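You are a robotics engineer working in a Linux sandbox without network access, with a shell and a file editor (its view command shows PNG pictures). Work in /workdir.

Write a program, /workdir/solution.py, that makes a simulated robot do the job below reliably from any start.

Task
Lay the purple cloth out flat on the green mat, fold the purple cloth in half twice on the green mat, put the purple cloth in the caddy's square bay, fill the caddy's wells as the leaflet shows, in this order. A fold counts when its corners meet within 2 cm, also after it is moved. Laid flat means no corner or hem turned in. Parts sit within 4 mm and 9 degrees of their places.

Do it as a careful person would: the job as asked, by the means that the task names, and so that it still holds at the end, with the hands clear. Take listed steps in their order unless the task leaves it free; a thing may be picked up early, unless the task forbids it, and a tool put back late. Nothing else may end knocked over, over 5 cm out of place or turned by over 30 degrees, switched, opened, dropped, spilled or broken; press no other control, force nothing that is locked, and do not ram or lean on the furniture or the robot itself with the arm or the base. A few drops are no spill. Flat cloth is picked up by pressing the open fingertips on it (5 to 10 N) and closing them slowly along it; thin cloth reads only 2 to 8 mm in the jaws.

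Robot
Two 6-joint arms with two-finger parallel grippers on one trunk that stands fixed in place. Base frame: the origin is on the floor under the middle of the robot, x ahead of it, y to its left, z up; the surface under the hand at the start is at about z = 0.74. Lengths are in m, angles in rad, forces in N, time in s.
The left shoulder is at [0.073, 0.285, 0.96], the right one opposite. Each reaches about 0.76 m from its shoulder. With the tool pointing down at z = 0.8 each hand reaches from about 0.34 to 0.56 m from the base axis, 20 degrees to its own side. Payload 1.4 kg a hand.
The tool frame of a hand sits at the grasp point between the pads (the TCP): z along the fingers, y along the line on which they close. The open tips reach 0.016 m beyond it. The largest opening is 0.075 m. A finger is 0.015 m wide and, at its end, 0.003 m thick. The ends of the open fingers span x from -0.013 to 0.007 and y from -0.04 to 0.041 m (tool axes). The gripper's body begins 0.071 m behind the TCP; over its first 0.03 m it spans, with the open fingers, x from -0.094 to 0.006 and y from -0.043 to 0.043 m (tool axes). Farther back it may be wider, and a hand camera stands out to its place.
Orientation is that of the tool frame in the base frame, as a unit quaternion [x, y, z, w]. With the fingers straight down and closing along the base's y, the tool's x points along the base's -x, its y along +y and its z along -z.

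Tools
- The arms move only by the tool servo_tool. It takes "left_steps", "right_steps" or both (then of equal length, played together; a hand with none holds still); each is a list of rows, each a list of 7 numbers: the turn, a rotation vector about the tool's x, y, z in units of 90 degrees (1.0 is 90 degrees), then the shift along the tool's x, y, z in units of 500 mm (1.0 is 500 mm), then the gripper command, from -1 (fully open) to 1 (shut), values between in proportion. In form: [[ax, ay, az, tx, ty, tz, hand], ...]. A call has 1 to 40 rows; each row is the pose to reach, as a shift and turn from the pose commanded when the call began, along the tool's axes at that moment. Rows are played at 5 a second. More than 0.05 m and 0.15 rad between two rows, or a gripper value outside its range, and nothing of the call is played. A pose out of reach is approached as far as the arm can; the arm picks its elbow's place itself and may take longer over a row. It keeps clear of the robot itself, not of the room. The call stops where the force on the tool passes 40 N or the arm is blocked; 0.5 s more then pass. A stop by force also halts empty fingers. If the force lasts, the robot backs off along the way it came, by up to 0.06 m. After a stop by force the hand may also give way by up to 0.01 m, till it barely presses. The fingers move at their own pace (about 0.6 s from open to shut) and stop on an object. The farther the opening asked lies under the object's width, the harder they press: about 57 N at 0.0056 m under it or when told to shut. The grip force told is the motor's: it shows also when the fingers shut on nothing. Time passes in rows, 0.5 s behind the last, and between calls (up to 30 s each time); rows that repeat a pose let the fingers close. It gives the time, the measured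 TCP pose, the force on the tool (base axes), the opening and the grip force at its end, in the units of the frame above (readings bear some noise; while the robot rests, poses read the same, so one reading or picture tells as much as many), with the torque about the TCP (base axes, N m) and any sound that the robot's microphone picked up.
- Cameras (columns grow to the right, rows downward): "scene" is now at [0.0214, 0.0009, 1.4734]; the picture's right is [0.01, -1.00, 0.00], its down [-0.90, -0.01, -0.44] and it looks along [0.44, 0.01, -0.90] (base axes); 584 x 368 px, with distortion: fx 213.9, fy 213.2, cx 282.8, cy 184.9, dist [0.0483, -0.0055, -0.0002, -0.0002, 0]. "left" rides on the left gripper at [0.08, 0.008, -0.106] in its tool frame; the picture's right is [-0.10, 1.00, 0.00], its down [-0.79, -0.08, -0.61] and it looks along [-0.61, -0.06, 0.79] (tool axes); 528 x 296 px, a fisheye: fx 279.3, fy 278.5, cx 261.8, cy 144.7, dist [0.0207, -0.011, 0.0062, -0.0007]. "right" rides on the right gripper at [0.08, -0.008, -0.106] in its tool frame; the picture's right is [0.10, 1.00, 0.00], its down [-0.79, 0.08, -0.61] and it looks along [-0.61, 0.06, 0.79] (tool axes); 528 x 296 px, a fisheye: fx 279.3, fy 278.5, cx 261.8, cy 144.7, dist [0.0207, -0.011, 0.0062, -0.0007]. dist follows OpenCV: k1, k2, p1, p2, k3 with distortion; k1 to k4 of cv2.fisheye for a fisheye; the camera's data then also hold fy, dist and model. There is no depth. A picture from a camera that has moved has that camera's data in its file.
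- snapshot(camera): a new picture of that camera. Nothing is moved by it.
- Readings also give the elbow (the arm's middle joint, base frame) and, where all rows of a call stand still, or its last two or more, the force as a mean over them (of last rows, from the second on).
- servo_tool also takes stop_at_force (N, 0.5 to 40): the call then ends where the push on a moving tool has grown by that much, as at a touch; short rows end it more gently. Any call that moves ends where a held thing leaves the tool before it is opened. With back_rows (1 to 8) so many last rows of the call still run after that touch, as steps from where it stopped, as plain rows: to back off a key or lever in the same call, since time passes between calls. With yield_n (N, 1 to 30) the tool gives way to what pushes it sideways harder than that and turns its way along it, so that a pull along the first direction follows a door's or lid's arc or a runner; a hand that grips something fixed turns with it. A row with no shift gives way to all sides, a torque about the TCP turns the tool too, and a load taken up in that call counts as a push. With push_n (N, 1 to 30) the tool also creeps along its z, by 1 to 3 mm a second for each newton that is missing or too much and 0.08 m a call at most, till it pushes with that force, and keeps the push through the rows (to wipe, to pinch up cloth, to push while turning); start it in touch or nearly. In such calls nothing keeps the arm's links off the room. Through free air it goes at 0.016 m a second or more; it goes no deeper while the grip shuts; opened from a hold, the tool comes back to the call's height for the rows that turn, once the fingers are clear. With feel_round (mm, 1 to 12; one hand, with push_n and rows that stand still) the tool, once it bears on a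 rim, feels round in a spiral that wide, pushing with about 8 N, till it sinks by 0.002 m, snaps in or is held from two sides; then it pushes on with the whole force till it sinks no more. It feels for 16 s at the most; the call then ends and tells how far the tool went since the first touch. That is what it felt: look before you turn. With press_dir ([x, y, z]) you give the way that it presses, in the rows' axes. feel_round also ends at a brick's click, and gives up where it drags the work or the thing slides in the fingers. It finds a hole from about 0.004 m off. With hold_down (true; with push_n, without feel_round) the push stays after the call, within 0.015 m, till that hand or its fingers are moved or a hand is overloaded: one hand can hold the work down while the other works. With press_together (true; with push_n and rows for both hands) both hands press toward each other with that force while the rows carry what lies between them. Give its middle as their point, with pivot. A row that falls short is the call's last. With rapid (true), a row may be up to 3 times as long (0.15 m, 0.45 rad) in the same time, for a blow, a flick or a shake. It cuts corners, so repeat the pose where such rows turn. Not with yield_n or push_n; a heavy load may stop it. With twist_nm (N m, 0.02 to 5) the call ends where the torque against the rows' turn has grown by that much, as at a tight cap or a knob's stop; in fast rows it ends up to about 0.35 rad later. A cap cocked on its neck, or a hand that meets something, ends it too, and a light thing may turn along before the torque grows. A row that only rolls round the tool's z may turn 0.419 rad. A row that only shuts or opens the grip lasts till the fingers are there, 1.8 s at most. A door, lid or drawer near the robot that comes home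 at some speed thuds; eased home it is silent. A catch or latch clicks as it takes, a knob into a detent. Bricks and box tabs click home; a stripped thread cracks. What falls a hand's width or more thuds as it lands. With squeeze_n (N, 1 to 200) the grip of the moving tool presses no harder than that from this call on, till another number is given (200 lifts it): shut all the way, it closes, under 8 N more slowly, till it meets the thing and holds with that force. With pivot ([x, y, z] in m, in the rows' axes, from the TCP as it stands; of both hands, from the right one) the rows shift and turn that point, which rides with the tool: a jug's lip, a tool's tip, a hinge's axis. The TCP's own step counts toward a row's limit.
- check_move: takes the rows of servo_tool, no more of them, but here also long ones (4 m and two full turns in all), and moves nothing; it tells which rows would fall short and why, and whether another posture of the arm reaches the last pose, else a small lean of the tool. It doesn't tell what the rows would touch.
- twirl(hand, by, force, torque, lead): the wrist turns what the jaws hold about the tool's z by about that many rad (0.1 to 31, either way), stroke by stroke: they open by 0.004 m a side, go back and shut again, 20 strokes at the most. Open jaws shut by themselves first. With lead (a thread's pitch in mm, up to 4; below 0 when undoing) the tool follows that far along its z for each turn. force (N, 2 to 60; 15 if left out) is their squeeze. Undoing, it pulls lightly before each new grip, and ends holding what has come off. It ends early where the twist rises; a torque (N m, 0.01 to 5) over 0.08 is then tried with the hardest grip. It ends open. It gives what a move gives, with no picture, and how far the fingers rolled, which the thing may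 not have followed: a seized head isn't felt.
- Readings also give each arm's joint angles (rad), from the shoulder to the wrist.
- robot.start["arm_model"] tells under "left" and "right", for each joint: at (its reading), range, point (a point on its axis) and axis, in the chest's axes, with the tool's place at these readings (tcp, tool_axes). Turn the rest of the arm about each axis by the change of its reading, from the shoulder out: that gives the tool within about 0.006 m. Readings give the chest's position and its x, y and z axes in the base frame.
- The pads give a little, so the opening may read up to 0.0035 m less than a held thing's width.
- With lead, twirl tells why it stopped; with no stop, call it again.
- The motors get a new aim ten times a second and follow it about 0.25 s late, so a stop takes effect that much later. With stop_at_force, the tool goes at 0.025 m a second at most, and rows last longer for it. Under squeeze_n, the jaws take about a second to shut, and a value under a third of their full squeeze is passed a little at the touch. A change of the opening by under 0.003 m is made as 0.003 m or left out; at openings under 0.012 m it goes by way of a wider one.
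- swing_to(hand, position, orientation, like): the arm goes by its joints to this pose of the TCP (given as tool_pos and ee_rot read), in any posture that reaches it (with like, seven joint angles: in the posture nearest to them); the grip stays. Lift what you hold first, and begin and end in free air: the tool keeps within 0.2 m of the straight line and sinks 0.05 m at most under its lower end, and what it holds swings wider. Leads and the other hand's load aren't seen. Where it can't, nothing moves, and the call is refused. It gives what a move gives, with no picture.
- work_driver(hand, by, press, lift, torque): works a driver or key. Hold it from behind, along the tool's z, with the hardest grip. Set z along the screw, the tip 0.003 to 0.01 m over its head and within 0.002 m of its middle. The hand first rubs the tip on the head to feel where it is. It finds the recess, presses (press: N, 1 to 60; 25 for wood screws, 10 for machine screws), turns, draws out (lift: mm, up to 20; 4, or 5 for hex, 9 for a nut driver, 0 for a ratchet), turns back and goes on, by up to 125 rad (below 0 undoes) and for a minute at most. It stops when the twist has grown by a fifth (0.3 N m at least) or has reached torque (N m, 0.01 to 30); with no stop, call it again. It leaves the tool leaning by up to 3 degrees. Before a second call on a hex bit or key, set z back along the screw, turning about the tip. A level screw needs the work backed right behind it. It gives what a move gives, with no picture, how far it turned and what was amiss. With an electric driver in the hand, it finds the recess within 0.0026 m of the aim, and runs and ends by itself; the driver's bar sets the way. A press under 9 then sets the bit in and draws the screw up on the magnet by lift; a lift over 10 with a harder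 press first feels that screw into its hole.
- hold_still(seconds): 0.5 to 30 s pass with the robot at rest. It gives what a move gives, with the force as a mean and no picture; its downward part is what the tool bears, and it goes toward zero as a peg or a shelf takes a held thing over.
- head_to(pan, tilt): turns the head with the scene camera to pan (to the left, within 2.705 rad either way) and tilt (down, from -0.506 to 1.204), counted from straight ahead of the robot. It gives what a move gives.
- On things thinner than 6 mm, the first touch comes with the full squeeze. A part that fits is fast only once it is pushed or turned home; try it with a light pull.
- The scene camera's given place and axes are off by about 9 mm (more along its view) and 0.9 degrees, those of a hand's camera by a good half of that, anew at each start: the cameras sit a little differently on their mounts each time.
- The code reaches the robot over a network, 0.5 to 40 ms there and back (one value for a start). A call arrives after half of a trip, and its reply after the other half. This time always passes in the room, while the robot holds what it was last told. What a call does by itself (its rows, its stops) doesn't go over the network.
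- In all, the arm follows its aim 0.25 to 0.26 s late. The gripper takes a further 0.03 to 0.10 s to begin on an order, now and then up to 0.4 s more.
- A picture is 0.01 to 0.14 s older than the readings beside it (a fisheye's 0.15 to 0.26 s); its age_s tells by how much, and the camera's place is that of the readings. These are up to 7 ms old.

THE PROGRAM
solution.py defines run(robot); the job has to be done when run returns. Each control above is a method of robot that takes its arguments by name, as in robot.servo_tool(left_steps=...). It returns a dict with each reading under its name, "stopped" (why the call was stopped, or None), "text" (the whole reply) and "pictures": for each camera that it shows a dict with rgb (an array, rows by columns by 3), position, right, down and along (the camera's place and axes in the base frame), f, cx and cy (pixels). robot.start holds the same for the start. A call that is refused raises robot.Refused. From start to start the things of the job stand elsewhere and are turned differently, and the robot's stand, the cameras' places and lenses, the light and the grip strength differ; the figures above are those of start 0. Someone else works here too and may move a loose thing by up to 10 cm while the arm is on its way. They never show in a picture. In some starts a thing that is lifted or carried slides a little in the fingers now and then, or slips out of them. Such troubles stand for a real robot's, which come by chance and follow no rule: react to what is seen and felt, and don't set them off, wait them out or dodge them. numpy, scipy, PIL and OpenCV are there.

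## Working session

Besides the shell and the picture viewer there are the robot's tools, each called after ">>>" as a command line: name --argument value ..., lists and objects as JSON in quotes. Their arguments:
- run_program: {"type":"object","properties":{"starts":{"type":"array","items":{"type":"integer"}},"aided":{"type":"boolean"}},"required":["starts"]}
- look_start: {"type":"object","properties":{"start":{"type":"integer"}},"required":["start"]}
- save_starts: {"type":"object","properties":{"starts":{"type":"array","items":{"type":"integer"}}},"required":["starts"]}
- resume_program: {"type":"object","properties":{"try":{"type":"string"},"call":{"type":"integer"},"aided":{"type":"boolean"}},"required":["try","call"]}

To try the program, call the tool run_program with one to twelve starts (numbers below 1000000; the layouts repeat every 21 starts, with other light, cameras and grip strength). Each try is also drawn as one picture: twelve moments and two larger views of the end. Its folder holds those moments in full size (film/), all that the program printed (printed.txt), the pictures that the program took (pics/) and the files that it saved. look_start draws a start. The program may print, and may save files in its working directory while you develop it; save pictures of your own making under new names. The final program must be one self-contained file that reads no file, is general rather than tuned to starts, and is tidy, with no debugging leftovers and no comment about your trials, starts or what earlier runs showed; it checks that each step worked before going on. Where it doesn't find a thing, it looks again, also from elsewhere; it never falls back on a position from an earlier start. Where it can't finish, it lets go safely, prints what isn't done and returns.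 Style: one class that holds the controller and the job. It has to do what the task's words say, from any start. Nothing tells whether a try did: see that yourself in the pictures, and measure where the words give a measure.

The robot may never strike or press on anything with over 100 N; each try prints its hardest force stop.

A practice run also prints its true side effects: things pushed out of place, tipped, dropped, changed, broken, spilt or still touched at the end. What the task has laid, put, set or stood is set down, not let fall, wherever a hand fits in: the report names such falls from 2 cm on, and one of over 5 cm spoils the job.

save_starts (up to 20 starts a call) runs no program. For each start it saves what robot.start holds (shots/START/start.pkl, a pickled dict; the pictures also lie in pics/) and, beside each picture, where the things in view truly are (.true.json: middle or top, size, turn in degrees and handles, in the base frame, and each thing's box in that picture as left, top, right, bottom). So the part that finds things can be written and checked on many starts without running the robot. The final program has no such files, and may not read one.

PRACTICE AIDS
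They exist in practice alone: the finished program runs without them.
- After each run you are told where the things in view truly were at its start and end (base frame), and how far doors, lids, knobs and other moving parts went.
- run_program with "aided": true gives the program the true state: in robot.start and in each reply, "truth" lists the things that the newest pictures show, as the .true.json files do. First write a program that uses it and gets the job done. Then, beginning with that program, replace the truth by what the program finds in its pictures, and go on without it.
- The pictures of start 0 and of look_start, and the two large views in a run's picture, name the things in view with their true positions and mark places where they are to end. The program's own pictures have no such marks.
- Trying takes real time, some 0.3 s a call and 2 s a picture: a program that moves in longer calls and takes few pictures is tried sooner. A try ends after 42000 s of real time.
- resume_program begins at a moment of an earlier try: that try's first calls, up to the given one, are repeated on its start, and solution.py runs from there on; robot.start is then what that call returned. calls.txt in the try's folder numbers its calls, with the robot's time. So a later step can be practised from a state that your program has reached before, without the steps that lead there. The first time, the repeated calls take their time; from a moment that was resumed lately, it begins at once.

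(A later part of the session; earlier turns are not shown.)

View /workdir/view/a.png

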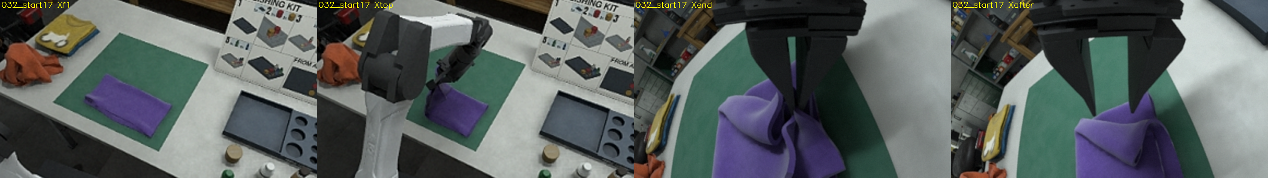

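```bash
cd /workdir; wc -l src/*.py; cat src/p0_head.py src/p1_geo.py
```

```text
   73 src/p0_head.py
  220 src/p1_geo.py
  352 src/p2_vis.py
  344 src/p3_ctl.py
   57 src/p3z_world.py
  240 src/p4_cloth.py
 1286 total
"""Lay the purple cloth flat, fold it twice, stow it in the caddy and fill the caddy's wells.

The green mat anchors the frame in which everything is measured. Each hand picture is
registered on the edges of the mat and the caddy, and these registrations keep a model of
each arm's errors up to date, so that all goals can be given as true poses.
"""
from collections import namedtuple
from contextlib import suppress
from functools import lru_cache
from itertools import combinations, product
from types import SimpleNamespace

import cv2
import numpy as np
from scipy.optimize import least_squares
from scipy.spatial.distance import cdist
from scipy.spatial.transform import Rotation

# ---- The robot -------------------------------------------------------------------------
SIDE = {"left": 1, "right": -1}
JOINT_RANGE = np.array([[-2.583, 3.019], [-1.536, 2.059], [0.035, 3.054],
                        [-1.536, 1.536], [0.035, 3.107], [-2.059, 2.059]])
JOINT_LAG = np.array([0.005, 0.016, 0.012, 0.007, 0.007, 0.006])
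MOST_ROLL = 1.92
UPPER_ARM, FOREARM, WRIST_DROP = 0.264, np.array([0.245, 0.0, 0.06]), 0.074
WRIST_TO_TCP = np.array([0.0439, 0.0, 0.1663])
DOWN = np.diag([-1.0, 1.0, -1.0])
UP = np.array([0.0, 0.0, 1.0])
FULL_OPENING = 0.075
TIP = np.array([0.0, 0.0, 0.016])
# Outline of the finger on the +y side as the hand camera sees it; y counts from its pad.
FINGER = np.array([[0.0082, 0.0221, -0.0532], [0.0072, 0.0071, -0.0141], [0.0054, 0.0033, 0.016],
                   [0.0046, 0.0007, 0.016], [-0.0052, 0.0006, 0.016], [-0.0166, 0.0003, 0.0004],
                   [-0.0393, 0.0008, -0.0276]])
# Spread of an arm's errors: joint zeros, sag of joints 2 to 5, base place and tilt, tool place and tilt.
ARM_SPREAD = np.array([0.02, 0.03, 0.03, 0.04, 0.04, 0.04, 0.003, 0.003, 0.015, 0.015,
                       0.02, 0.02, 0.01, 0.012, 0.015, 0.02, 0.002, 0.002, 0.003, 0.007, 0.007, 0.007])

# ---- The things of the job -------------------------------------------------------------
TABLE_Z, MAT_Z, MAT_HALF = 0.74, 0.741, 0.22
# The caddy's own frame: x away from the robot, y from the wells towards the square bay.
CADDY_HALF = np.array([0.0965, 0.1575])
BAY_MIDDLE, BAY_HALF, BAY_Z, WALL_Z = np.array([0.0, 0.061]), 0.0925, 0.745, 0.77
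BLOCK_Z, WELL_Z = 0.766, 0.746
WELLS = np.array([[-0.060, -0.0665, 0.026], [0.002, -0.0665, 0.023], [0.060, -0.0665, 0.020],
                  [-0.068, -0.1265, 0.012], [-0.027, -0.1265, 0.014], [0.018, -0.1265, 0.016],
                  [0.066, -0.1265, 0.018]])
# The hands keep out of the room behind the caddy, where the leaflet leans.
LEAFLET_ROOM = ([0.135, -0.3, 0], [1, 0.3, 1.02])
# The parts in the leaflet's order. `neck` is the cap's share of the width; `looks` gives, for shares
# of the height, the logarithms of red and blue over green and the brightness beside the table's.
Part = namedtuple("Part", "name well radius height neck looks")
PARTS = (
    Part("chrome paste tin", 1, 0.022, 0.040, 1, ((0.4, 0.7, 0, 0.22), (0.7, 0.8, 0, 0.22), (1, 0.75, 0.03, 0.5))),
    Part("wax tin", 0, 0.025, 0.040, 1, ((0.4, 0.17, -0.4, 0.28), (0.7, 0.17, -0.45, 0.28), (1, 0.17, -0.35, 0.62))),
    Part("alloy polish bottle", 2, 0.019, 0.085, 0.58, ((0.15, 0, -0.02, 0.6), (0.35, 0, -0.02, 0.65),
                                                        (0.54, 0, -0.02, 0.36), (0.76, 0, 0, 1.0), (1, 0, 0, 1.3))),
    Part("spoke brush", 4, 0.013, 0.075, 1, ((0.2, 0.22, -0.36, 0.33), (0.45, 0.22, -0.36, 0.36),
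                                             (0.88, 0.04, -0.03, 0.2), (1, 0.06, -0.04, 0.34))),
    Part("touch-up paint bottle", 3, 0.011, 0.060, 0.58, ((0.2, 0, -0.03, 0.22), (0.56, 0, 0, 0.5),
                                                          (0.8, 0, 0, 0.24), (1, 0, 0, 0.33))),
    Part("saddle soap bottle", 6, 0.017, 0.080, 0.58, ((0.14, -0.25, -0.2, 0.3), (0.6, -0.4, -0.28, 0.3),
                                                       (0.76, -0.45, -0.3, 0.36), (1, -0.4, -0.26, 0.52))),
    Part("visor spray bottle", 5, 0.015, 0.090, 0.58, ((0.14, -0.18, 0.3, 0.3), (0.6, -0.26, 0.42, 0.38),
                                                       (0.76, -0.35, 0.5, 0.4), (1, -0.3, 0.46, 0.54))))
CLOTH_SIDE, CLOTH_Z, RAISED_Z = 0.30, 0.745, 0.763
# A corner of the cloth's outline as seen from `eye`; `share` tells how much of a disc round it is cloth.
Corner = namedtuple("Corner", "point outward share eye")


class Trouble(Exception):
    """A step did not work out."""


# ---- Geometry --------------------------------------------------------------------------
def turn(vector):
    return Rotation.from_rotvec(vector).as_matrix()


def turn_of(matrix):
    return Rotation.from_matrix(matrix).as_rotvec()


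def about_x(angle):
    c, s = np.cos(angle), np.sin(angle)
    return np.array([[1, 0, 0], [0, c, -s], [0, s, c]])


def about_y(angle):
    c, s = np.cos(angle), np.sin(angle)
    return np.array([[c, 0, s], [0, 1, 0], [-s, 0, c]])


def about_z(angle):
    c, s = np.cos(angle), np.sin(angle)
    return np.array([[c, -s, 0], [s, c, 0], [0, 0, 1]])


def unit(vector):
    return vector / (np.linalg.norm(vector, axis=-1, keepdims=True) + 1e-12)


def wrap(angle, period=2 * np.pi):
    return (angle + period / 2) % period - period / 2


def heading(vector):
    return np.arctan2(vector[1], vector[0])


def towards(angle):
    return np.array([np.cos(angle), np.sin(angle), 0.0])


def at_height(point, z):
    return np.array([point[0], point[1], z])


def place(points, frame):
    """Points given in a frame (x, y, yaw) on the table, in the base frame."""
    return np.asarray(points, float) @ about_z(frame[2]).T + [frame[0], frame[1], 0]


def local(points, frame):
    return (np.asarray(points, float) - [frame[0], frame[1], 0]) @ about_z(frame[2])


def tool_axes(facing, lean=0.0, roll=0.0):
    """Fingers down, rolled about the vertical, then leaning their tips towards `facing`."""
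    return about_z(facing) @ about_y(-lean) @ about_z(roll) @ DOWN


def jaw_axes(closing, tilt=0.0, lean=0.0, flipped=False):
    """Fingers down and closing along the heading `closing`, their tips tilted that way and leaning across it."""
    return about_z(closing - np.pi / 2) @ about_x(tilt) @ about_y(-lean) @ about_z(np.pi * flipped) @ DOWN


def between(start, end, share):
    return (start[0] + share * (end[0] - start[0]),
            start[1] @ turn(share * turn_of(start[1].T @ end[1])))


def stride(start, end, length, angle):
    """How many steps of this length and this angle lie between two poses."""
    return max(np.linalg.norm(end[0] - start[0]) / length, np.linalg.norm(turn_of(start[1].T @ end[1])) / angle)


def clear_of_robot(pose):
    """Whether the wrist, the camera and the fingertips keep off the robot's shoulder plate."""
    for offset, least in ((-WRIST_TO_TCP - TIP, 0.2), ([0.08, 0, -0.122], 0.15), (np.zeros(3), 0.17)):
        x, y, z = pose[0] + pose[1] @ offset
        if x < least and abs(y) < 0.5 and 0.8 < z < 1.02:
            return False
    return True


def arm_base(hand):
    return np.array([0.06, 0.3 * SIDE[hand], 0.96])


def bearing(hand, point):
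    return heading(np.asarray(point)[:2] - arm_base(hand)[:2])


def distance(hand, point):
    return np.linalg.norm(np.asarray(point)[:2] - arm_base(hand)[:2])


def better_flipped(hand, *stations):
    """Whether the hand rolls less over these (point, closing heading) pairs when it is turned half round."""
    rolls = np.unwrap([closing - np.pi / 2 - bearing(hand, point) for point, closing in stations])
    return abs(wrap((rolls.min() + rolls.max()) / 2)) > np.pi / 2


def forward(hand, q):
    """The TCP's place and axes, and a point and the direction of each joint's axis."""
    side, base = SIDE[hand], arm_base(hand)
    axes = about_z(-side * q[0])
    point = base + axes @ [0.02, 0, 0]
    joints = [(base, -side * UP), (point, axes[:, 1])]
    axes = axes @ about_y(q[1])
    point = point + axes @ [0, 0, UPPER_ARM]
    joints.append((point, axes[:, 1]))
    axes = axes @ about_y(q[2] - np.pi / 2)
    point = point + axes @ FOREARM
    joints.append((point, axes[:, 1]))
    axes = axes @ about_y(q[3] - np.pi / 2)
    point = point - WRIST_DROP * axes[:, 2]
    joints.append((point, side * axes[:, 0]))
    axes = axes @ about_x(side * (q[4] - np.pi / 2))
    joints.append((point, side * axes[:, 2]))
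    axes = axes @ about_z(side * q[5]) @ DOWN
    return point + axes @ WRIST_TO_TCP, axes, joints


def inverse(hand, pose):
    """Joint angles for a pose, and how far (rad) they stay inside the arm's reach."""
    side, forearm = SIDE[hand], np.linalg.norm(FOREARM)
    wrist = pose[0] - pose[1] @ WRIST_TO_TCP - arm_base(hand)
    swing = heading(wrist)
    m = about_z(-swing) @ pose[1] @ DOWN
    pitch, yaw, roll = np.arctan2(m[0, 2], m[2, 2]), np.arcsin(-m[1, 2]), np.arctan2(m[1, 0], m[1, 1])
    out = np.hypot(wrist[0], wrist[1]) - 0.02 + WRIST_DROP * np.sin(pitch)
    up = wrist[2] + WRIST_DROP * np.cos(pitch)
    span = np.hypot(out, up)
    bend = np.arccos(np.clip((span ** 2 - UPPER_ARM ** 2 - forearm ** 2) / (2 * UPPER_ARM * forearm), -1, 1))
    shoulder = np.arctan2(out, up) - np.arctan2(forearm * np.sin(bend), UPPER_ARM + forearm * np.cos(bend))
    elbow = bend + np.arctan2(FOREARM[2], FOREARM[0])
    q = np.array([-side * swing, shoulder, elbow, pitch + np.pi - shoulder - elbow,
                  side * yaw + np.pi / 2, side * roll])
    return q, min((q - JOINT_RANGE[:, 0]).min(), (JOINT_RANGE[:, 1] - q).min(),
                  10 * (UPPER_ARM + forearm - span))


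def true_pose(hand, q, errors, slopes=False):
    """Where the tool truly is at these readings; with `slopes` also the derivative by `errors`."""
    point, axes, joints = forward(hand, q)
    masses = [(1.2, (joints[1][0] + joints[2][0]) / 2), (1.0, (joints[2][0] + joints[3][0]) / 2),
              (0.4, joints[4][0]), (0.9, point + axes @ [-0.04, 0, -0.11])]
    load = np.zeros(6)
    for j in range(1, 5):
        lever = sum(mass * (middle - joints[j][0]) for mass, middle in masses[j - 1:])
        load[j] = 9.8 * (lever[0] * joints[j][1][1] - lever[1] * joints[j][1][0])
    point, axes, joints = forward(hand, q + errors[:6] + load * np.r_[0, errors[6:10], 0])
    tilt, base = turn(errors[13:16]), arm_base(hand)
    pose = (base + errors[10:13] + tilt @ (point + axes @ errors[16:19] - base),
            tilt @ axes @ turn(errors[19:22]))
    if not slopes:
        return pose
    by_joint = np.array([np.r_[np.cross(axis, point - origin), axis] for origin, axis in joints]).T
    by_tilt = np.array([np.r_[np.cross(axis, point - base), axis] for axis in np.eye(3)]).T
    return pose, np.c_[by_joint, (by_joint * load)[:, 1:5], np.eye(6)[:, :3], by_tilt,
                       np.kron(np.eye(2), axes)]


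def camera_on_tool(hand, shift):
    side = SIDE[hand]
    axes = Rotation.from_matrix(np.array([[-0.097 * side, 0.9953, 0.0], [-0.7877, -0.0768 * side, -0.6113],
                                          [-0.6084, -0.0593 * side, 0.7914]]).T).as_matrix()
    return np.array([0.0794, 0.0083 * side, -0.1055]) + shift[:3], turn(shift[3:]) @ axes


def compose(outer, inner):
    return outer[0] + outer[1] @ inner[0], outer[1] @ inner[1]


def nudged(pose, change):
    return pose[0] + change[:3], turn(change[3:6]) @ pose[1]


def outline(corners, step, closed=True, trim=0.0):
    """Points along a polygon's sides, and the sides' directions there."""
    corners = np.asarray(corners, float)
    points, directions = [], []
    for a, b in zip(corners, np.roll(corners, -1, 0) if closed else corners[1:]):
        length = np.linalg.norm(b - a) - 2 * trim
        count = max(1, int(length / step))
        points.append(a + (trim + (np.arange(count)[:, None] + 0.5) / count * length) * unit(b - a))
        directions.append(np.tile(unit(b - a), (count, 1)))
    return np.concatenate(points), np.concatenate(directions)



@lru_cache(maxsize=64)
def hand_points(opening):
    """Points on the fingers, and on the rest of the hand with its camera, counted from the fingertips."""
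    finger = outline(np.r_[FINGER, [[-0.06, 0.015, -0.06]]], 0.005)[0] + [0, opening / 2, 0]
    body = [outline([[x, -0.048, z], [x, 0.048, z], [back, 0.048, z], [back, -0.048, z]], 0.012)[0]
            for x, back, z in ((0.008, -0.094, -0.069), (-0.025, -0.06, -0.069), (0.01, -0.094, -0.1),
                               (0.01, -0.09, -0.135), (0, -0.085, -0.17), (0, -0.085, -0.21))]
    eye, lens = camera_on_tool("right", np.zeros(6))
    body += [outline([[-0.024, -0.022, z], [0.024, -0.022, z], [0.024, 0.022, z], [-0.024, 0.022, z]], 0.01)[0] @ lens.T + eye
             for z in (0.0, -0.015, -0.03)]
    return np.r_[finger, finger * [1, -1, 1]] - TIP, np.concatenate(body) - TIP


def gap_to_box(points, low, high):
    beyond = np.maximum(low - points, points - high)
    return np.linalg.norm(np.maximum(beyond, 0), axis=-1) + np.minimum(beyond.max(-1), 0)


def gap_to_part(points, part, foot):
    offset = points - foot
    spots = np.stack([np.hypot(offset[..., 0], offset[..., 1]), offset[..., 2]], -1)
    return np.minimum(gap_to_box(spots, [-1, -1], [part.radius, 0.78 * part.height]),
                      gap_to_box(spots, [-1, -1], [part.radius * part.neck, part.height]))


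def arm_points(hand, q):
    """Points along the middle of an arm, from the shoulder to the fingertips and the camera."""
    point, axes, joints = forward(hand, q)
    chain = [joint[0] for joint in joints[1:5]] + [point + axes @ spot for spot in ([-0.044, 0, -0.085], [0.08, 0, -0.11], TIP)]
    return outline(chain, 0.015, closed=False)[0]
```

```bash
cd /workdir; cat src/p2_vis.py
```

```text
# ---- Pictures --------------------------------------------------------------------------
def half_level(core, strength):
    """Grows the sure part of a coloured patch out to where the colour has fallen by half."""
    core = cv2.morphologyEx(core.astype(np.float32), cv2.MORPH_OPEN, np.ones((3, 3), np.uint8))
    weight = cv2.GaussianBlur(core, (0, 0), 2.5)
    level = cv2.GaussianBlur(core * strength, (0, 0), 2.5) / (weight + 1e-6)
    return ((weight > 0.03) & (strength > 0.55 * level) | (weight > 0.8)).astype(np.float32)


def make_view(picture):
    """A picture with its lens, its pose and colour measures that do not depend on the light."""
    image = cv2.GaussianBlur(picture["rgb"].astype(np.float32), (0, 0), 0.8)
    logs, value = np.log(image + 6), image.mean(2)
    red, blue = logs[..., 0] - logs[..., 1], logs[..., 2] - logs[..., 1]
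    grey = (np.abs(red) < 0.25) & (np.abs(blue) < 0.3)
    white = grey & (value >= np.percentile(value[grey], 92)) if grey.any() else ~grey
    red, blue = red - np.median(red[white]), blue - np.median(blue[white])
    colour = image / np.median(image[white], 0)
    axes = Rotation.from_matrix(np.c_[picture["right"], picture["down"], picture["along"]]).as_matrix()
    return SimpleNamespace(
        rgb=picture["rgb"], pose=(np.array(picture["position"], float), axes),
        focal=np.array([picture["f"], picture["fy"]]), centre=np.array([picture["cx"], picture["cy"]]),
        lens=np.array(picture["dist"]), fisheye=picture["model"] == "fisheye",
        red=red, blue=blue, value=value / np.median(value[white]), colour=colour,
        green=((red < -0.25) & (blue < -0.02) & (blue > red)).astype(np.float32),
        purple=half_level((red > 0.1) & (blue > 0.28) & (blue > red), colour @ np.float32([-0.5, -0.5, 1])),
        hidden=np.zeros(value.shape, np.float32))


def project(view, points, pose=None):
    eye, axes = pose or view.pose
    seen, k = (np.asarray(points, float) - eye) @ axes, view.lens
    if view.fisheye:
        radius = np.hypot(seen[..., 0], seen[..., 1]) + 1e-12
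        angle = np.arctan2(radius, seen[..., 2])
        a2 = np.minimum(angle ** 2, 2.2)
        flat = seen[..., :2] * (angle * (1 + a2 * (k[0] + a2 * (k[1] + a2 * (k[2] + a2 * k[3])))) / radius)[..., None]
    else:
        x, y = np.moveaxis(seen[..., :2] / np.maximum(seen[..., 2:], 1e-3), -1, 0)
        r2 = np.minimum(x * x + y * y, 5)
        gain = 1 + r2 * (k[0] + r2 * (k[1] + r2 * k[4]))
        flat = np.stack([x * gain + 2 * k[2] * x * y + k[3] * (r2 + 2 * x * x),
                         y * gain + k[2] * (r2 + 2 * y * y) + 2 * k[3] * x * y], -1)
    return flat * view.focal + view.centre


def rays(view, pixels):
    flat = (np.asarray(pixels, float).reshape(-1, 2) - view.centre) / view.focal
    if view.fisheye:
        flat = cv2.fisheye.undistortPoints(flat[:, None], np.eye(3), view.lens)[:, 0]
    else:
        flat = cv2.undistortPoints(flat[:, None], np.eye(3), view.lens)[:, 0]
    return unit(np.c_[flat, np.ones(len(flat))]) @ view.pose[1].T


def on_plane(view, pixels, z):
    ray = rays(view, pixels)
    return view.pose[0] + ray * ((z - view.pose[0][2]) / np.minimum(ray[:, 2], -1e-3))[:, None]


def sample(image, pixels, outside=0):
    shape = pixels.shape[:-1]
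    count = pixels.size // 2
    rows = np.resize(np.clip(pixels, -1e4, 1e4).astype(np.float32), (count // 512 + 1, 512, 2))
    values = cv2.remap(image, rows, None, cv2.INTER_LINEAR, borderMode=cv2.BORDER_CONSTANT, borderValue=outside)
    return values.reshape((-1,) + image.shape[2:])[:count].reshape(shape + image.shape[2:])


def grid(frame, xs, ys, z):
    x, y = np.meshgrid(xs, ys, indexing="ij")
    return place(np.stack([x, y, np.full_like(x, z)], -1), frame)


def image_normals(view, points, directions, pose=None):
    """Pixels and outward normals of an outline that runs anticlockwise in the picture."""
    pixels = project(view, points, pose)
    along = unit(project(view, points + 1e-4 * directions, pose) - pixels)
    return pixels, np.c_[-along[:, 1], along[:, 0]]


def find_edges(view, pixels, normals, reach, kind):
    """Looks along each normal for an edge of this kind: where it is, and whether one is there."""
    steps = np.arange(-reach - 4, reach + 4.01, 0.5)
    line = pixels[:, None] + steps[None, :, None] * normals[:, None]
    value = sample(view.value, line)
    deep, inner, outer, beyond = slice(0, -16), slice(4, -12), slice(12, -4), slice(16, None)
    rise = value[:, 10:-6] - value[:, 6:-10]
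    hidden = sample(view.hidden, line, 1) > 0
    ok = ~(hidden[:, inner] | hidden[:, outer] | hidden[:, 8:-8])
    cloth_or_mat = sample(view.green + view.purple, line) > 0.5
    if kind == "mat":
        ok &= (sample(view.green, line[:, deep]) > 0.5) & (value[:, beyond] > 1.35 * value[:, deep])
        ok &= (np.abs(sample(view.red, line[:, beyond])) < 0.15) & ~cloth_or_mat[:, beyond]
    elif kind == "rim":
        ok &= (value[:, inner] < 0.55) & (value[:, beyond] > np.maximum(1.5 * value[:, inner], 0.35))
        ok &= (np.abs(sample(view.blue, line[:, beyond])) < 0.15) & ~cloth_or_mat[:, deep]
    elif kind == "well":
        ok &= (value[:, outer] < 0.55) & (value[:, outer] > 1.25 * value[:, inner])
        ok &= np.abs(sample(view.red, line[:, inner])) < 0.3
    elif kind == "brink":
        rise = -rise
        ok &= (value[:, inner] < 0.6) & (value[:, inner] > 1.3 * value[:, outer])
        ok &= np.abs(sample(view.red, line[:, inner])) < 0.3
    elif kind == "finger":
        ok = (value[:, inner] < 0.35) & (value[:, beyond] > 1.5 * value[:, inner]) & ~cloth_or_mat[:, deep]
    elif kind == "part":
        colour = np.sqrt(sample(view.colour, line))
        rise = np.linalg.norm(colour[:, 10:-6] - colour[:, 6:-10], axis=2)
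    score = np.where(ok, rise, 0) * (1 - 0.3 * np.abs(steps[8:-8]) / reach)
    rows, best = np.arange(len(pixels)), np.clip(score.argmax(1), 1, score.shape[1] - 2)
    before, peak, after = rise[rows, best - 1], rise[rows, best], rise[rows, best + 1]
    found = (score[rows, best] > (0.015 if kind in ("well", "brink", "part") else 0.035)) & (peak >= np.maximum(before, after))
    offset = steps[8:-8][best] + found * 0.25 * (before - after) / np.minimum(before - 2 * peak + after, -1e-6)
    return pixels + offset[:, None] * normals, found


def match_edges(view, edges, reach, pose=None):
    """Model points of which the edge was found, with the pixel found and its normal."""
    matches = [(np.zeros((0, 3)), np.zeros((0, 2)), np.zeros((0, 2)))]
    for kind, points, directions in edges:
        if len(points):
            pixels, normals = image_normals(view, points, directions, pose)
            pixels, found = find_edges(view, pixels, normals, reach, kind)
            matches.append((points[found], pixels[found], normals[found]))
    return [np.concatenate(column) for column in zip(*matches)]


def mat_edges(frame):
    corners = np.array([[1, -1, 0], [1, 1, 0], [-1, 1, 0], [-1, -1, 0]]) * MAT_HALF + MAT_Z * UP
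    return [("mat", *outline(place(corners, frame), 0.012, trim=0.008))]


def caddy_edges(frame, eye, wells=range(len(WELLS))):
    """The caddy's top edges and the rims of its wells, where they show a contrast from `eye`."""
    eye, (x, y) = local(eye, frame), CADDY_HALF
    block = outline([[-x, -0.04, BLOCK_Z], [-x, -y, BLOCK_Z], [x, -y, BLOCK_Z], [x, -0.04, BLOCK_Z]], 0.01, False, 0.005)
    walls = outline([[x, -0.03, WALL_Z], [x, y, WALL_Z], [-x, y, WALL_Z], [-x, -0.03, WALL_Z]], 0.011, False, 0.005)
    edges = []
    for (points, directions), solid in ((block, True), (walls, False)):
        facing = ((eye - points) * np.cross(directions, UP)).sum(1) / (eye[2] - points[:, 2])
        edges.append(("rim", points[facing < -0.02], directions[facing < -0.02]))
        if solid:
            edges.append(("brink", points[facing > 0.15], directions[facing > 0.15]))
    angles = np.linspace(0, 2 * np.pi, 24, endpoint=False)
    spokes = np.c_[np.cos(angles), np.sin(angles), 0 * angles]
    for well in WELLS[list(wells)]:
        points = at_height(well, BLOCK_Z) + well[2] * spokes
        floor = points + (points - eye) * (BLOCK_Z - WELL_Z) / (eye[2] - BLOCK_Z)
        dark = np.linalg.norm(floor[:, :2] - well[:2], axis=1) > well[2] + 0.003
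        edges.append(("well", points[dark], np.cross(UP, spokes[dark])))
    return [(kind, place(points, frame), directions @ about_z(frame[2]).T) for kind, points, directions in edges]


def finger_edges(opening):
    edges = []
    for side in (1, -1):
        corners = (FINGER + [0, opening / 2, 0]) * [1, side, 1]
        corners = corners if opening > 0.02 else corners[:4]
        edges.append(("finger", *outline(corners[::side], 0.0025, closed=False)))
    return edges


def hand_mask(view, mount, opening):
    """The pixels that the hand's own fingers and body cover."""
    mask = np.zeros(view.value.shape, np.uint8)
    finger = np.r_[[[0.008, 0.026, -0.075], [0.008, 0.025, -0.06]], FINGER, [[-0.06, 0, -0.055], [-0.06, 0.02, -0.075]]]
    shapes = [(finger + [0, opening / 2, 0]) * [1, side, 1] for side in (1, -1)]
    shapes.append([[0.008, 0.06, -0.061], [0.008, -0.06, -0.061], [0.02, -0.06, -0.11], [0.02, 0.06, -0.11]])
    for shape in shapes:
        cv2.fillPoly(mask, [project(view, outline(shape, 0.004)[0], mount).round().astype(np.int32)], 1)
    return cv2.dilate(mask, np.ones((7, 7), np.uint8)).astype(np.float32)


def fit_edges(view, pose_for, edges_for, spread, reaches, blur=0.4):
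    """Finds the small change whose camera pose lays the model's edges on those of the picture.

    Gives the change, its information matrix and the number of edge points that agree.
    """
    change = np.zeros(len(spread))
    for reach in reaches:
        pose = pose_for(change)
        points, pixels, normals = match_edges(view, edges_for(pose[0], reach), reach, pose)

        def misfit(trial):
            across = ((project(view, points, pose_for(trial)) - pixels) * normals).sum(1)
            across = across / max(reach / 6, blur)
            return np.r_[np.sign(across) * np.sqrt(np.log1p(across ** 2)), trial / spread]

        fit = least_squares(misfit, change, x_scale=spread, max_nfev=30)
        change = fit.x
    slopes = fit.jac[:len(points)]
    return change, slopes.T @ slopes, int((np.abs(fit.fun[:len(points)]) < 1.4).sum())



def cloth_shape(view, frame, xs, ys, z):
    """The cloth's outline, area and corners within a patch of the table, or None."""
    points, step = grid(frame, xs, ys, z), xs[1] - xs[0]
    pixels = project(view, points)
    hidden = sample(view.hidden, pixels, 1) > 0
    hidden[[0, -1]] = hidden[:, [0, -1]] = True
    mask = ((sample(view.purple, pixels) > 0.5) & ~hidden).astype(np.uint8)
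    contours = cv2.findContours(mask, cv2.RETR_EXTERNAL, cv2.CHAIN_APPROX_NONE)[0]
    contour = max(contours, key=cv2.contourArea, default=None)
    if contour is None or cv2.contourArea(contour) * step ** 2 < 0.0004:
        return None
    mask = cv2.drawContours(np.zeros(mask.shape, np.float32), [contour], -1, 1, -1)
    columns, rows = contour[:, 0].T
    disc = cv2.getStructuringElement(cv2.MORPH_ELLIPSE, (2 * round(0.016 / step) + 1,) * 2).astype(np.float32)
    share = cv2.filter2D(mask, -1, disc / disc.sum())[rows, columns]
    inside = cv2.filter2D(mask[..., None] * points, -1, disc / disc.sum())[rows, columns] / share[:, None]
    free = cv2.distanceTransform((~hidden).astype(np.uint8), cv2.DIST_L2, 3)[rows, columns] * step > 0.008
    edge, corners = points[rows, columns], []
    for i in np.argsort(share):
        near = np.linalg.norm(edge - edge[i], axis=1) < 0.022
        if share[i] > 0.44:
            break
        if free[i] and share[i] <= share[near].min():
            corners.append(Corner(edge[i], unit(at_height(edge[i] - inside[i], 0)), share[i], view.pose[0]))
        free &= ~near
    return SimpleNamespace(edge=edge, corners=corners, area=mask.sum() * step ** 2,
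                           middle=points[mask > 0].mean(0), view=view)


def hem_shadow(view, a, b):
    """How clearly a step in brightness, as at a hem that lies on top, runs over the cloth from a to b."""
    share, across = np.linspace(0.1, 0.9, 30)[:, None], unit(np.cross(UP, b - a))
    offsets = np.arange(-0.012, 0.013, 0.004)
    lines = np.array([a + share * (b - a) + (first + share * (last - first) + 4 * bow * share * (1 - share)) * across
                      for first in offsets for last in offsets for bow in offsets])
    pixels = [project(view, lines + offset * across) for offset in (-0.009, -0.003, 0.003, 0.009)]
    steps = np.diff([np.log(sample(view.value, spot) + 0.02) for spot in pixels], axis=0)
    step = np.clip((steps[1] - (steps[0] + steps[2]) / 2) / 0.12, -1, 1)
    inside = cv2.erode(view.purple, np.ones((3, 3), np.uint8))
    return np.abs((step * sample(inside, pixels[0]) * sample(inside, pixels[3])).mean(1)).max()


def cloth_near(view, point, half=0.08):
    steps = np.arange(-half, half, 0.001)
    shape = cloth_shape(view, (point[0], point[1], 0), steps, steps, point[2])
    if shape is None:
        raise Trouble("the cloth is not where it was expected")
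    return shape


def corner_near(view, point, outward, within=0.035):
    """The cloth's corner that points `outward` close to `point`."""
    costs = [(np.linalg.norm(corner.point - point) + 0.2 * corner.share, corner)
             for corner in cloth_near(view, point).corners
             if corner.outward @ outward > 0.6 and np.linalg.norm(corner.point - point) < within]
    if not costs:
        raise Trouble("a corner of the cloth is not where it was expected")
    return min(costs, key=lambda entry: entry[0])[1]


def corner_at(corner, z):
    """The corner moved along its line of sight to another height."""
    ray = corner.point - corner.eye
    return corner._replace(point=corner.eye + ray * (z - corner.eye[2]) / ray[2])


def cloth_box(shape, yaw):
    """The smallest box round the cloth: its frame, its sides, and the cloth's own corners in it.

    The corners come in the order near right, near left, far left, far right.
    """
    turned = np.radians(cv2.minAreaRect(shape.edge[:, :2].astype(np.float32))[2])
    yaw += wrap(turned - yaw, np.pi / 2)
    edge = local(shape.edge, (0, 0, yaw))
    frame = np.r_[place((edge.min(0) + edge.max(0)) / 2, (0, 0, yaw))[:2], yaw]
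    corners = shape.edge[(edge[:, :2] @ [[-1, -1, 1, 1], [-1, 1, 1, -1]]).argmax(0)]
    return frame, np.ptp(edge[:, :2], axis=0), corners


def caddy_guess(view, mat):
    """The frame at which a slate-blue patch of the caddy's size stands out best from the table."""
    step, best = 0.004, (0.45, None)
    slate = ((view.value < 0.6) & (view.blue - view.red > 0.04) & (view.blue < 0.3) & (view.red > -0.25)).astype(np.float32)
    slate -= view.value > 0.65
    inner = tuple(int(size) | 1 for size in 2 * CADDY_HALF[::-1] / step)
    outer = inner[0] + 10, inner[1] + 10
    for yaw in mat[2] + np.arange(-0.6, 0.61, 0.03):
        points = grid((*place([0, -0.45, 0], mat)[:2], yaw), np.arange(-0.32, 0.32, step), np.arange(-0.45, 0.45, step), BLOCK_Z)
        patch = sample(slate, project(view, points))
        inside, whole = (cv2.boxFilter(patch, -1, size, normalize=False, borderType=cv2.BORDER_CONSTANT) for size in (inner, outer))
        score = inside / np.prod(inner) - (whole - inside) / (np.prod(outer) - np.prod(inner))
        if score.max() > best[0]:
            best = score.max(), np.r_[points.reshape(-1, 3)[score.argmax(), :2], yaw]
    return best[1]


def part_radius(part, share):
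    return part.radius * np.interp(share, [0.72, 0.82], [1, part.neck])


def part_misfit(view, part, feet):
    """For each of these places of its foot, how badly the part's colours and outline fit the picture (0 to 1)."""
    front = unit((view.pose[0] - feet) * [1, 1, 0])
    image = np.dstack([view.red, view.blue, np.log(view.value + 0.02), 1 - view.hidden])

    def seen(spots):
        share, radius, angle = np.array(spots, float).T[..., None, None]
        points = feet + radius * (np.cos(angle) * front + np.sin(angle) * np.cross(UP, front)) + share * part.height * UP
        return sample(image, project(view, points))

    colours = seen([(share, part_radius(part, share) * (0.55 if share == 1 else 1), angle * (2.6 if share == 1 else 1))
                    for share, *_ in part.looks for angle in (-0.9, -0.3, 0.3, 0.9)])
    expected = np.repeat(part.looks, 4, 0)[:, None, 1:]
    tolerance = 0.05 + 0.33 * np.hypot(expected[..., 0], expected[..., 1])
    shade = colours[..., 2] - np.log(expected[..., 2])
    shade -= np.clip(np.median(shade, 0), -0.7, 0.1)
    extreme = (expected[..., 2] == expected[..., 2].max()) * 1.0 - (expected[..., 2] == expected[..., 2].min())
    misfit = (((colours[..., :2] - expected[..., :2]) ** 2).sum(2) / tolerance ** 2
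              + (shade / np.where(shade * extreme > 0, 0.6, 0.2)) ** 2)
    inside = np.where(colours[..., 3] < 0.5, 0.45, misfit / (misfit + 3)).mean(0)
    rim = [(share, side * np.pi / 2) for share in (0.1, 0.3, 0.55, 0.7) for side in (1, -1)]
    rim += [(0, angle) for angle in (-0.8, 0, 0.8)] + [(1, angle) for angle in (-2.4, -1.6, 1.6, 2.4, np.pi)]
    inner, outer = (seen([(share, part_radius(part, share) + step, angle) for share, angle in rim]) for step in (-0.0035, 0.003))
    contrast = ((inner - outer)[..., :3] ** 2).sum(2) / 0.12 ** 2
    return 0.6 * inside + 0.4 * np.where(inner[..., 3] * outer[..., 3] < 0.5, 0.4, 1 / (1 + contrast)).mean(0)


def part_edges(part, eye):
    """The outline of a part that stands at the origin, as seen from `eye`."""
    front, edges = heading(eye), []
    for share, reach in ((0, 1.4), (1, np.pi)):
        radius = part_radius(part, share)
        spokes = np.array([towards(front + angle) for angle in np.linspace(-reach, reach, int(reach * radius / 0.0013))])
        edges.append(("part", share * part.height * UP + radius * spokes, np.cross(UP, spokes)))
    shares = np.arange(0.002, part.height, 0.002) / part.height
    shares = shares[(part.neck == 1) | (shares < 0.71) | (shares > 0.88)]
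    for side in (1, -1):
        spoke = towards(front + side * np.arccos(min(part.radius / np.hypot(*eye[:2]), 1)))
        points = np.outer(part_radius(part, shares), spoke) + np.outer(shares * part.height, UP)
        edges.append(("part", points, np.tile(UP, (len(points), 1))))
    return edges


def fit_part(view, part, pose, spread, reach=0.005):
    """Moves the part's pose (foot and axes) onto its outline. Also gives the share of the outline that fits."""
    def camera_for(change):
        foot, axes = compose(pose, nudged((np.zeros(3), np.eye(3)), change))
        return axes.T @ (view.pose[0] - foot), axes.T @ view.pose[1]

    pixels = reach * view.focal[0] / np.linalg.norm(view.pose[0] - pose[0])
    change, _, count = fit_edges(view, camera_for, lambda eye, reach: part_edges(part, eye), np.array(spread),
                                 np.geomspace(max(pixels, 3), 3, 3).round(), 0.8)
    camera = camera_for(change)
    points = np.concatenate([edge[1] for edge in part_edges(part, camera[0])])
    visible = (sample(view.hidden, project(view, points, camera), 1) == 0).sum()
    return compose(pose, nudged((np.zeros(3), np.eye(3)), change)), count / max(visible, 20)
```

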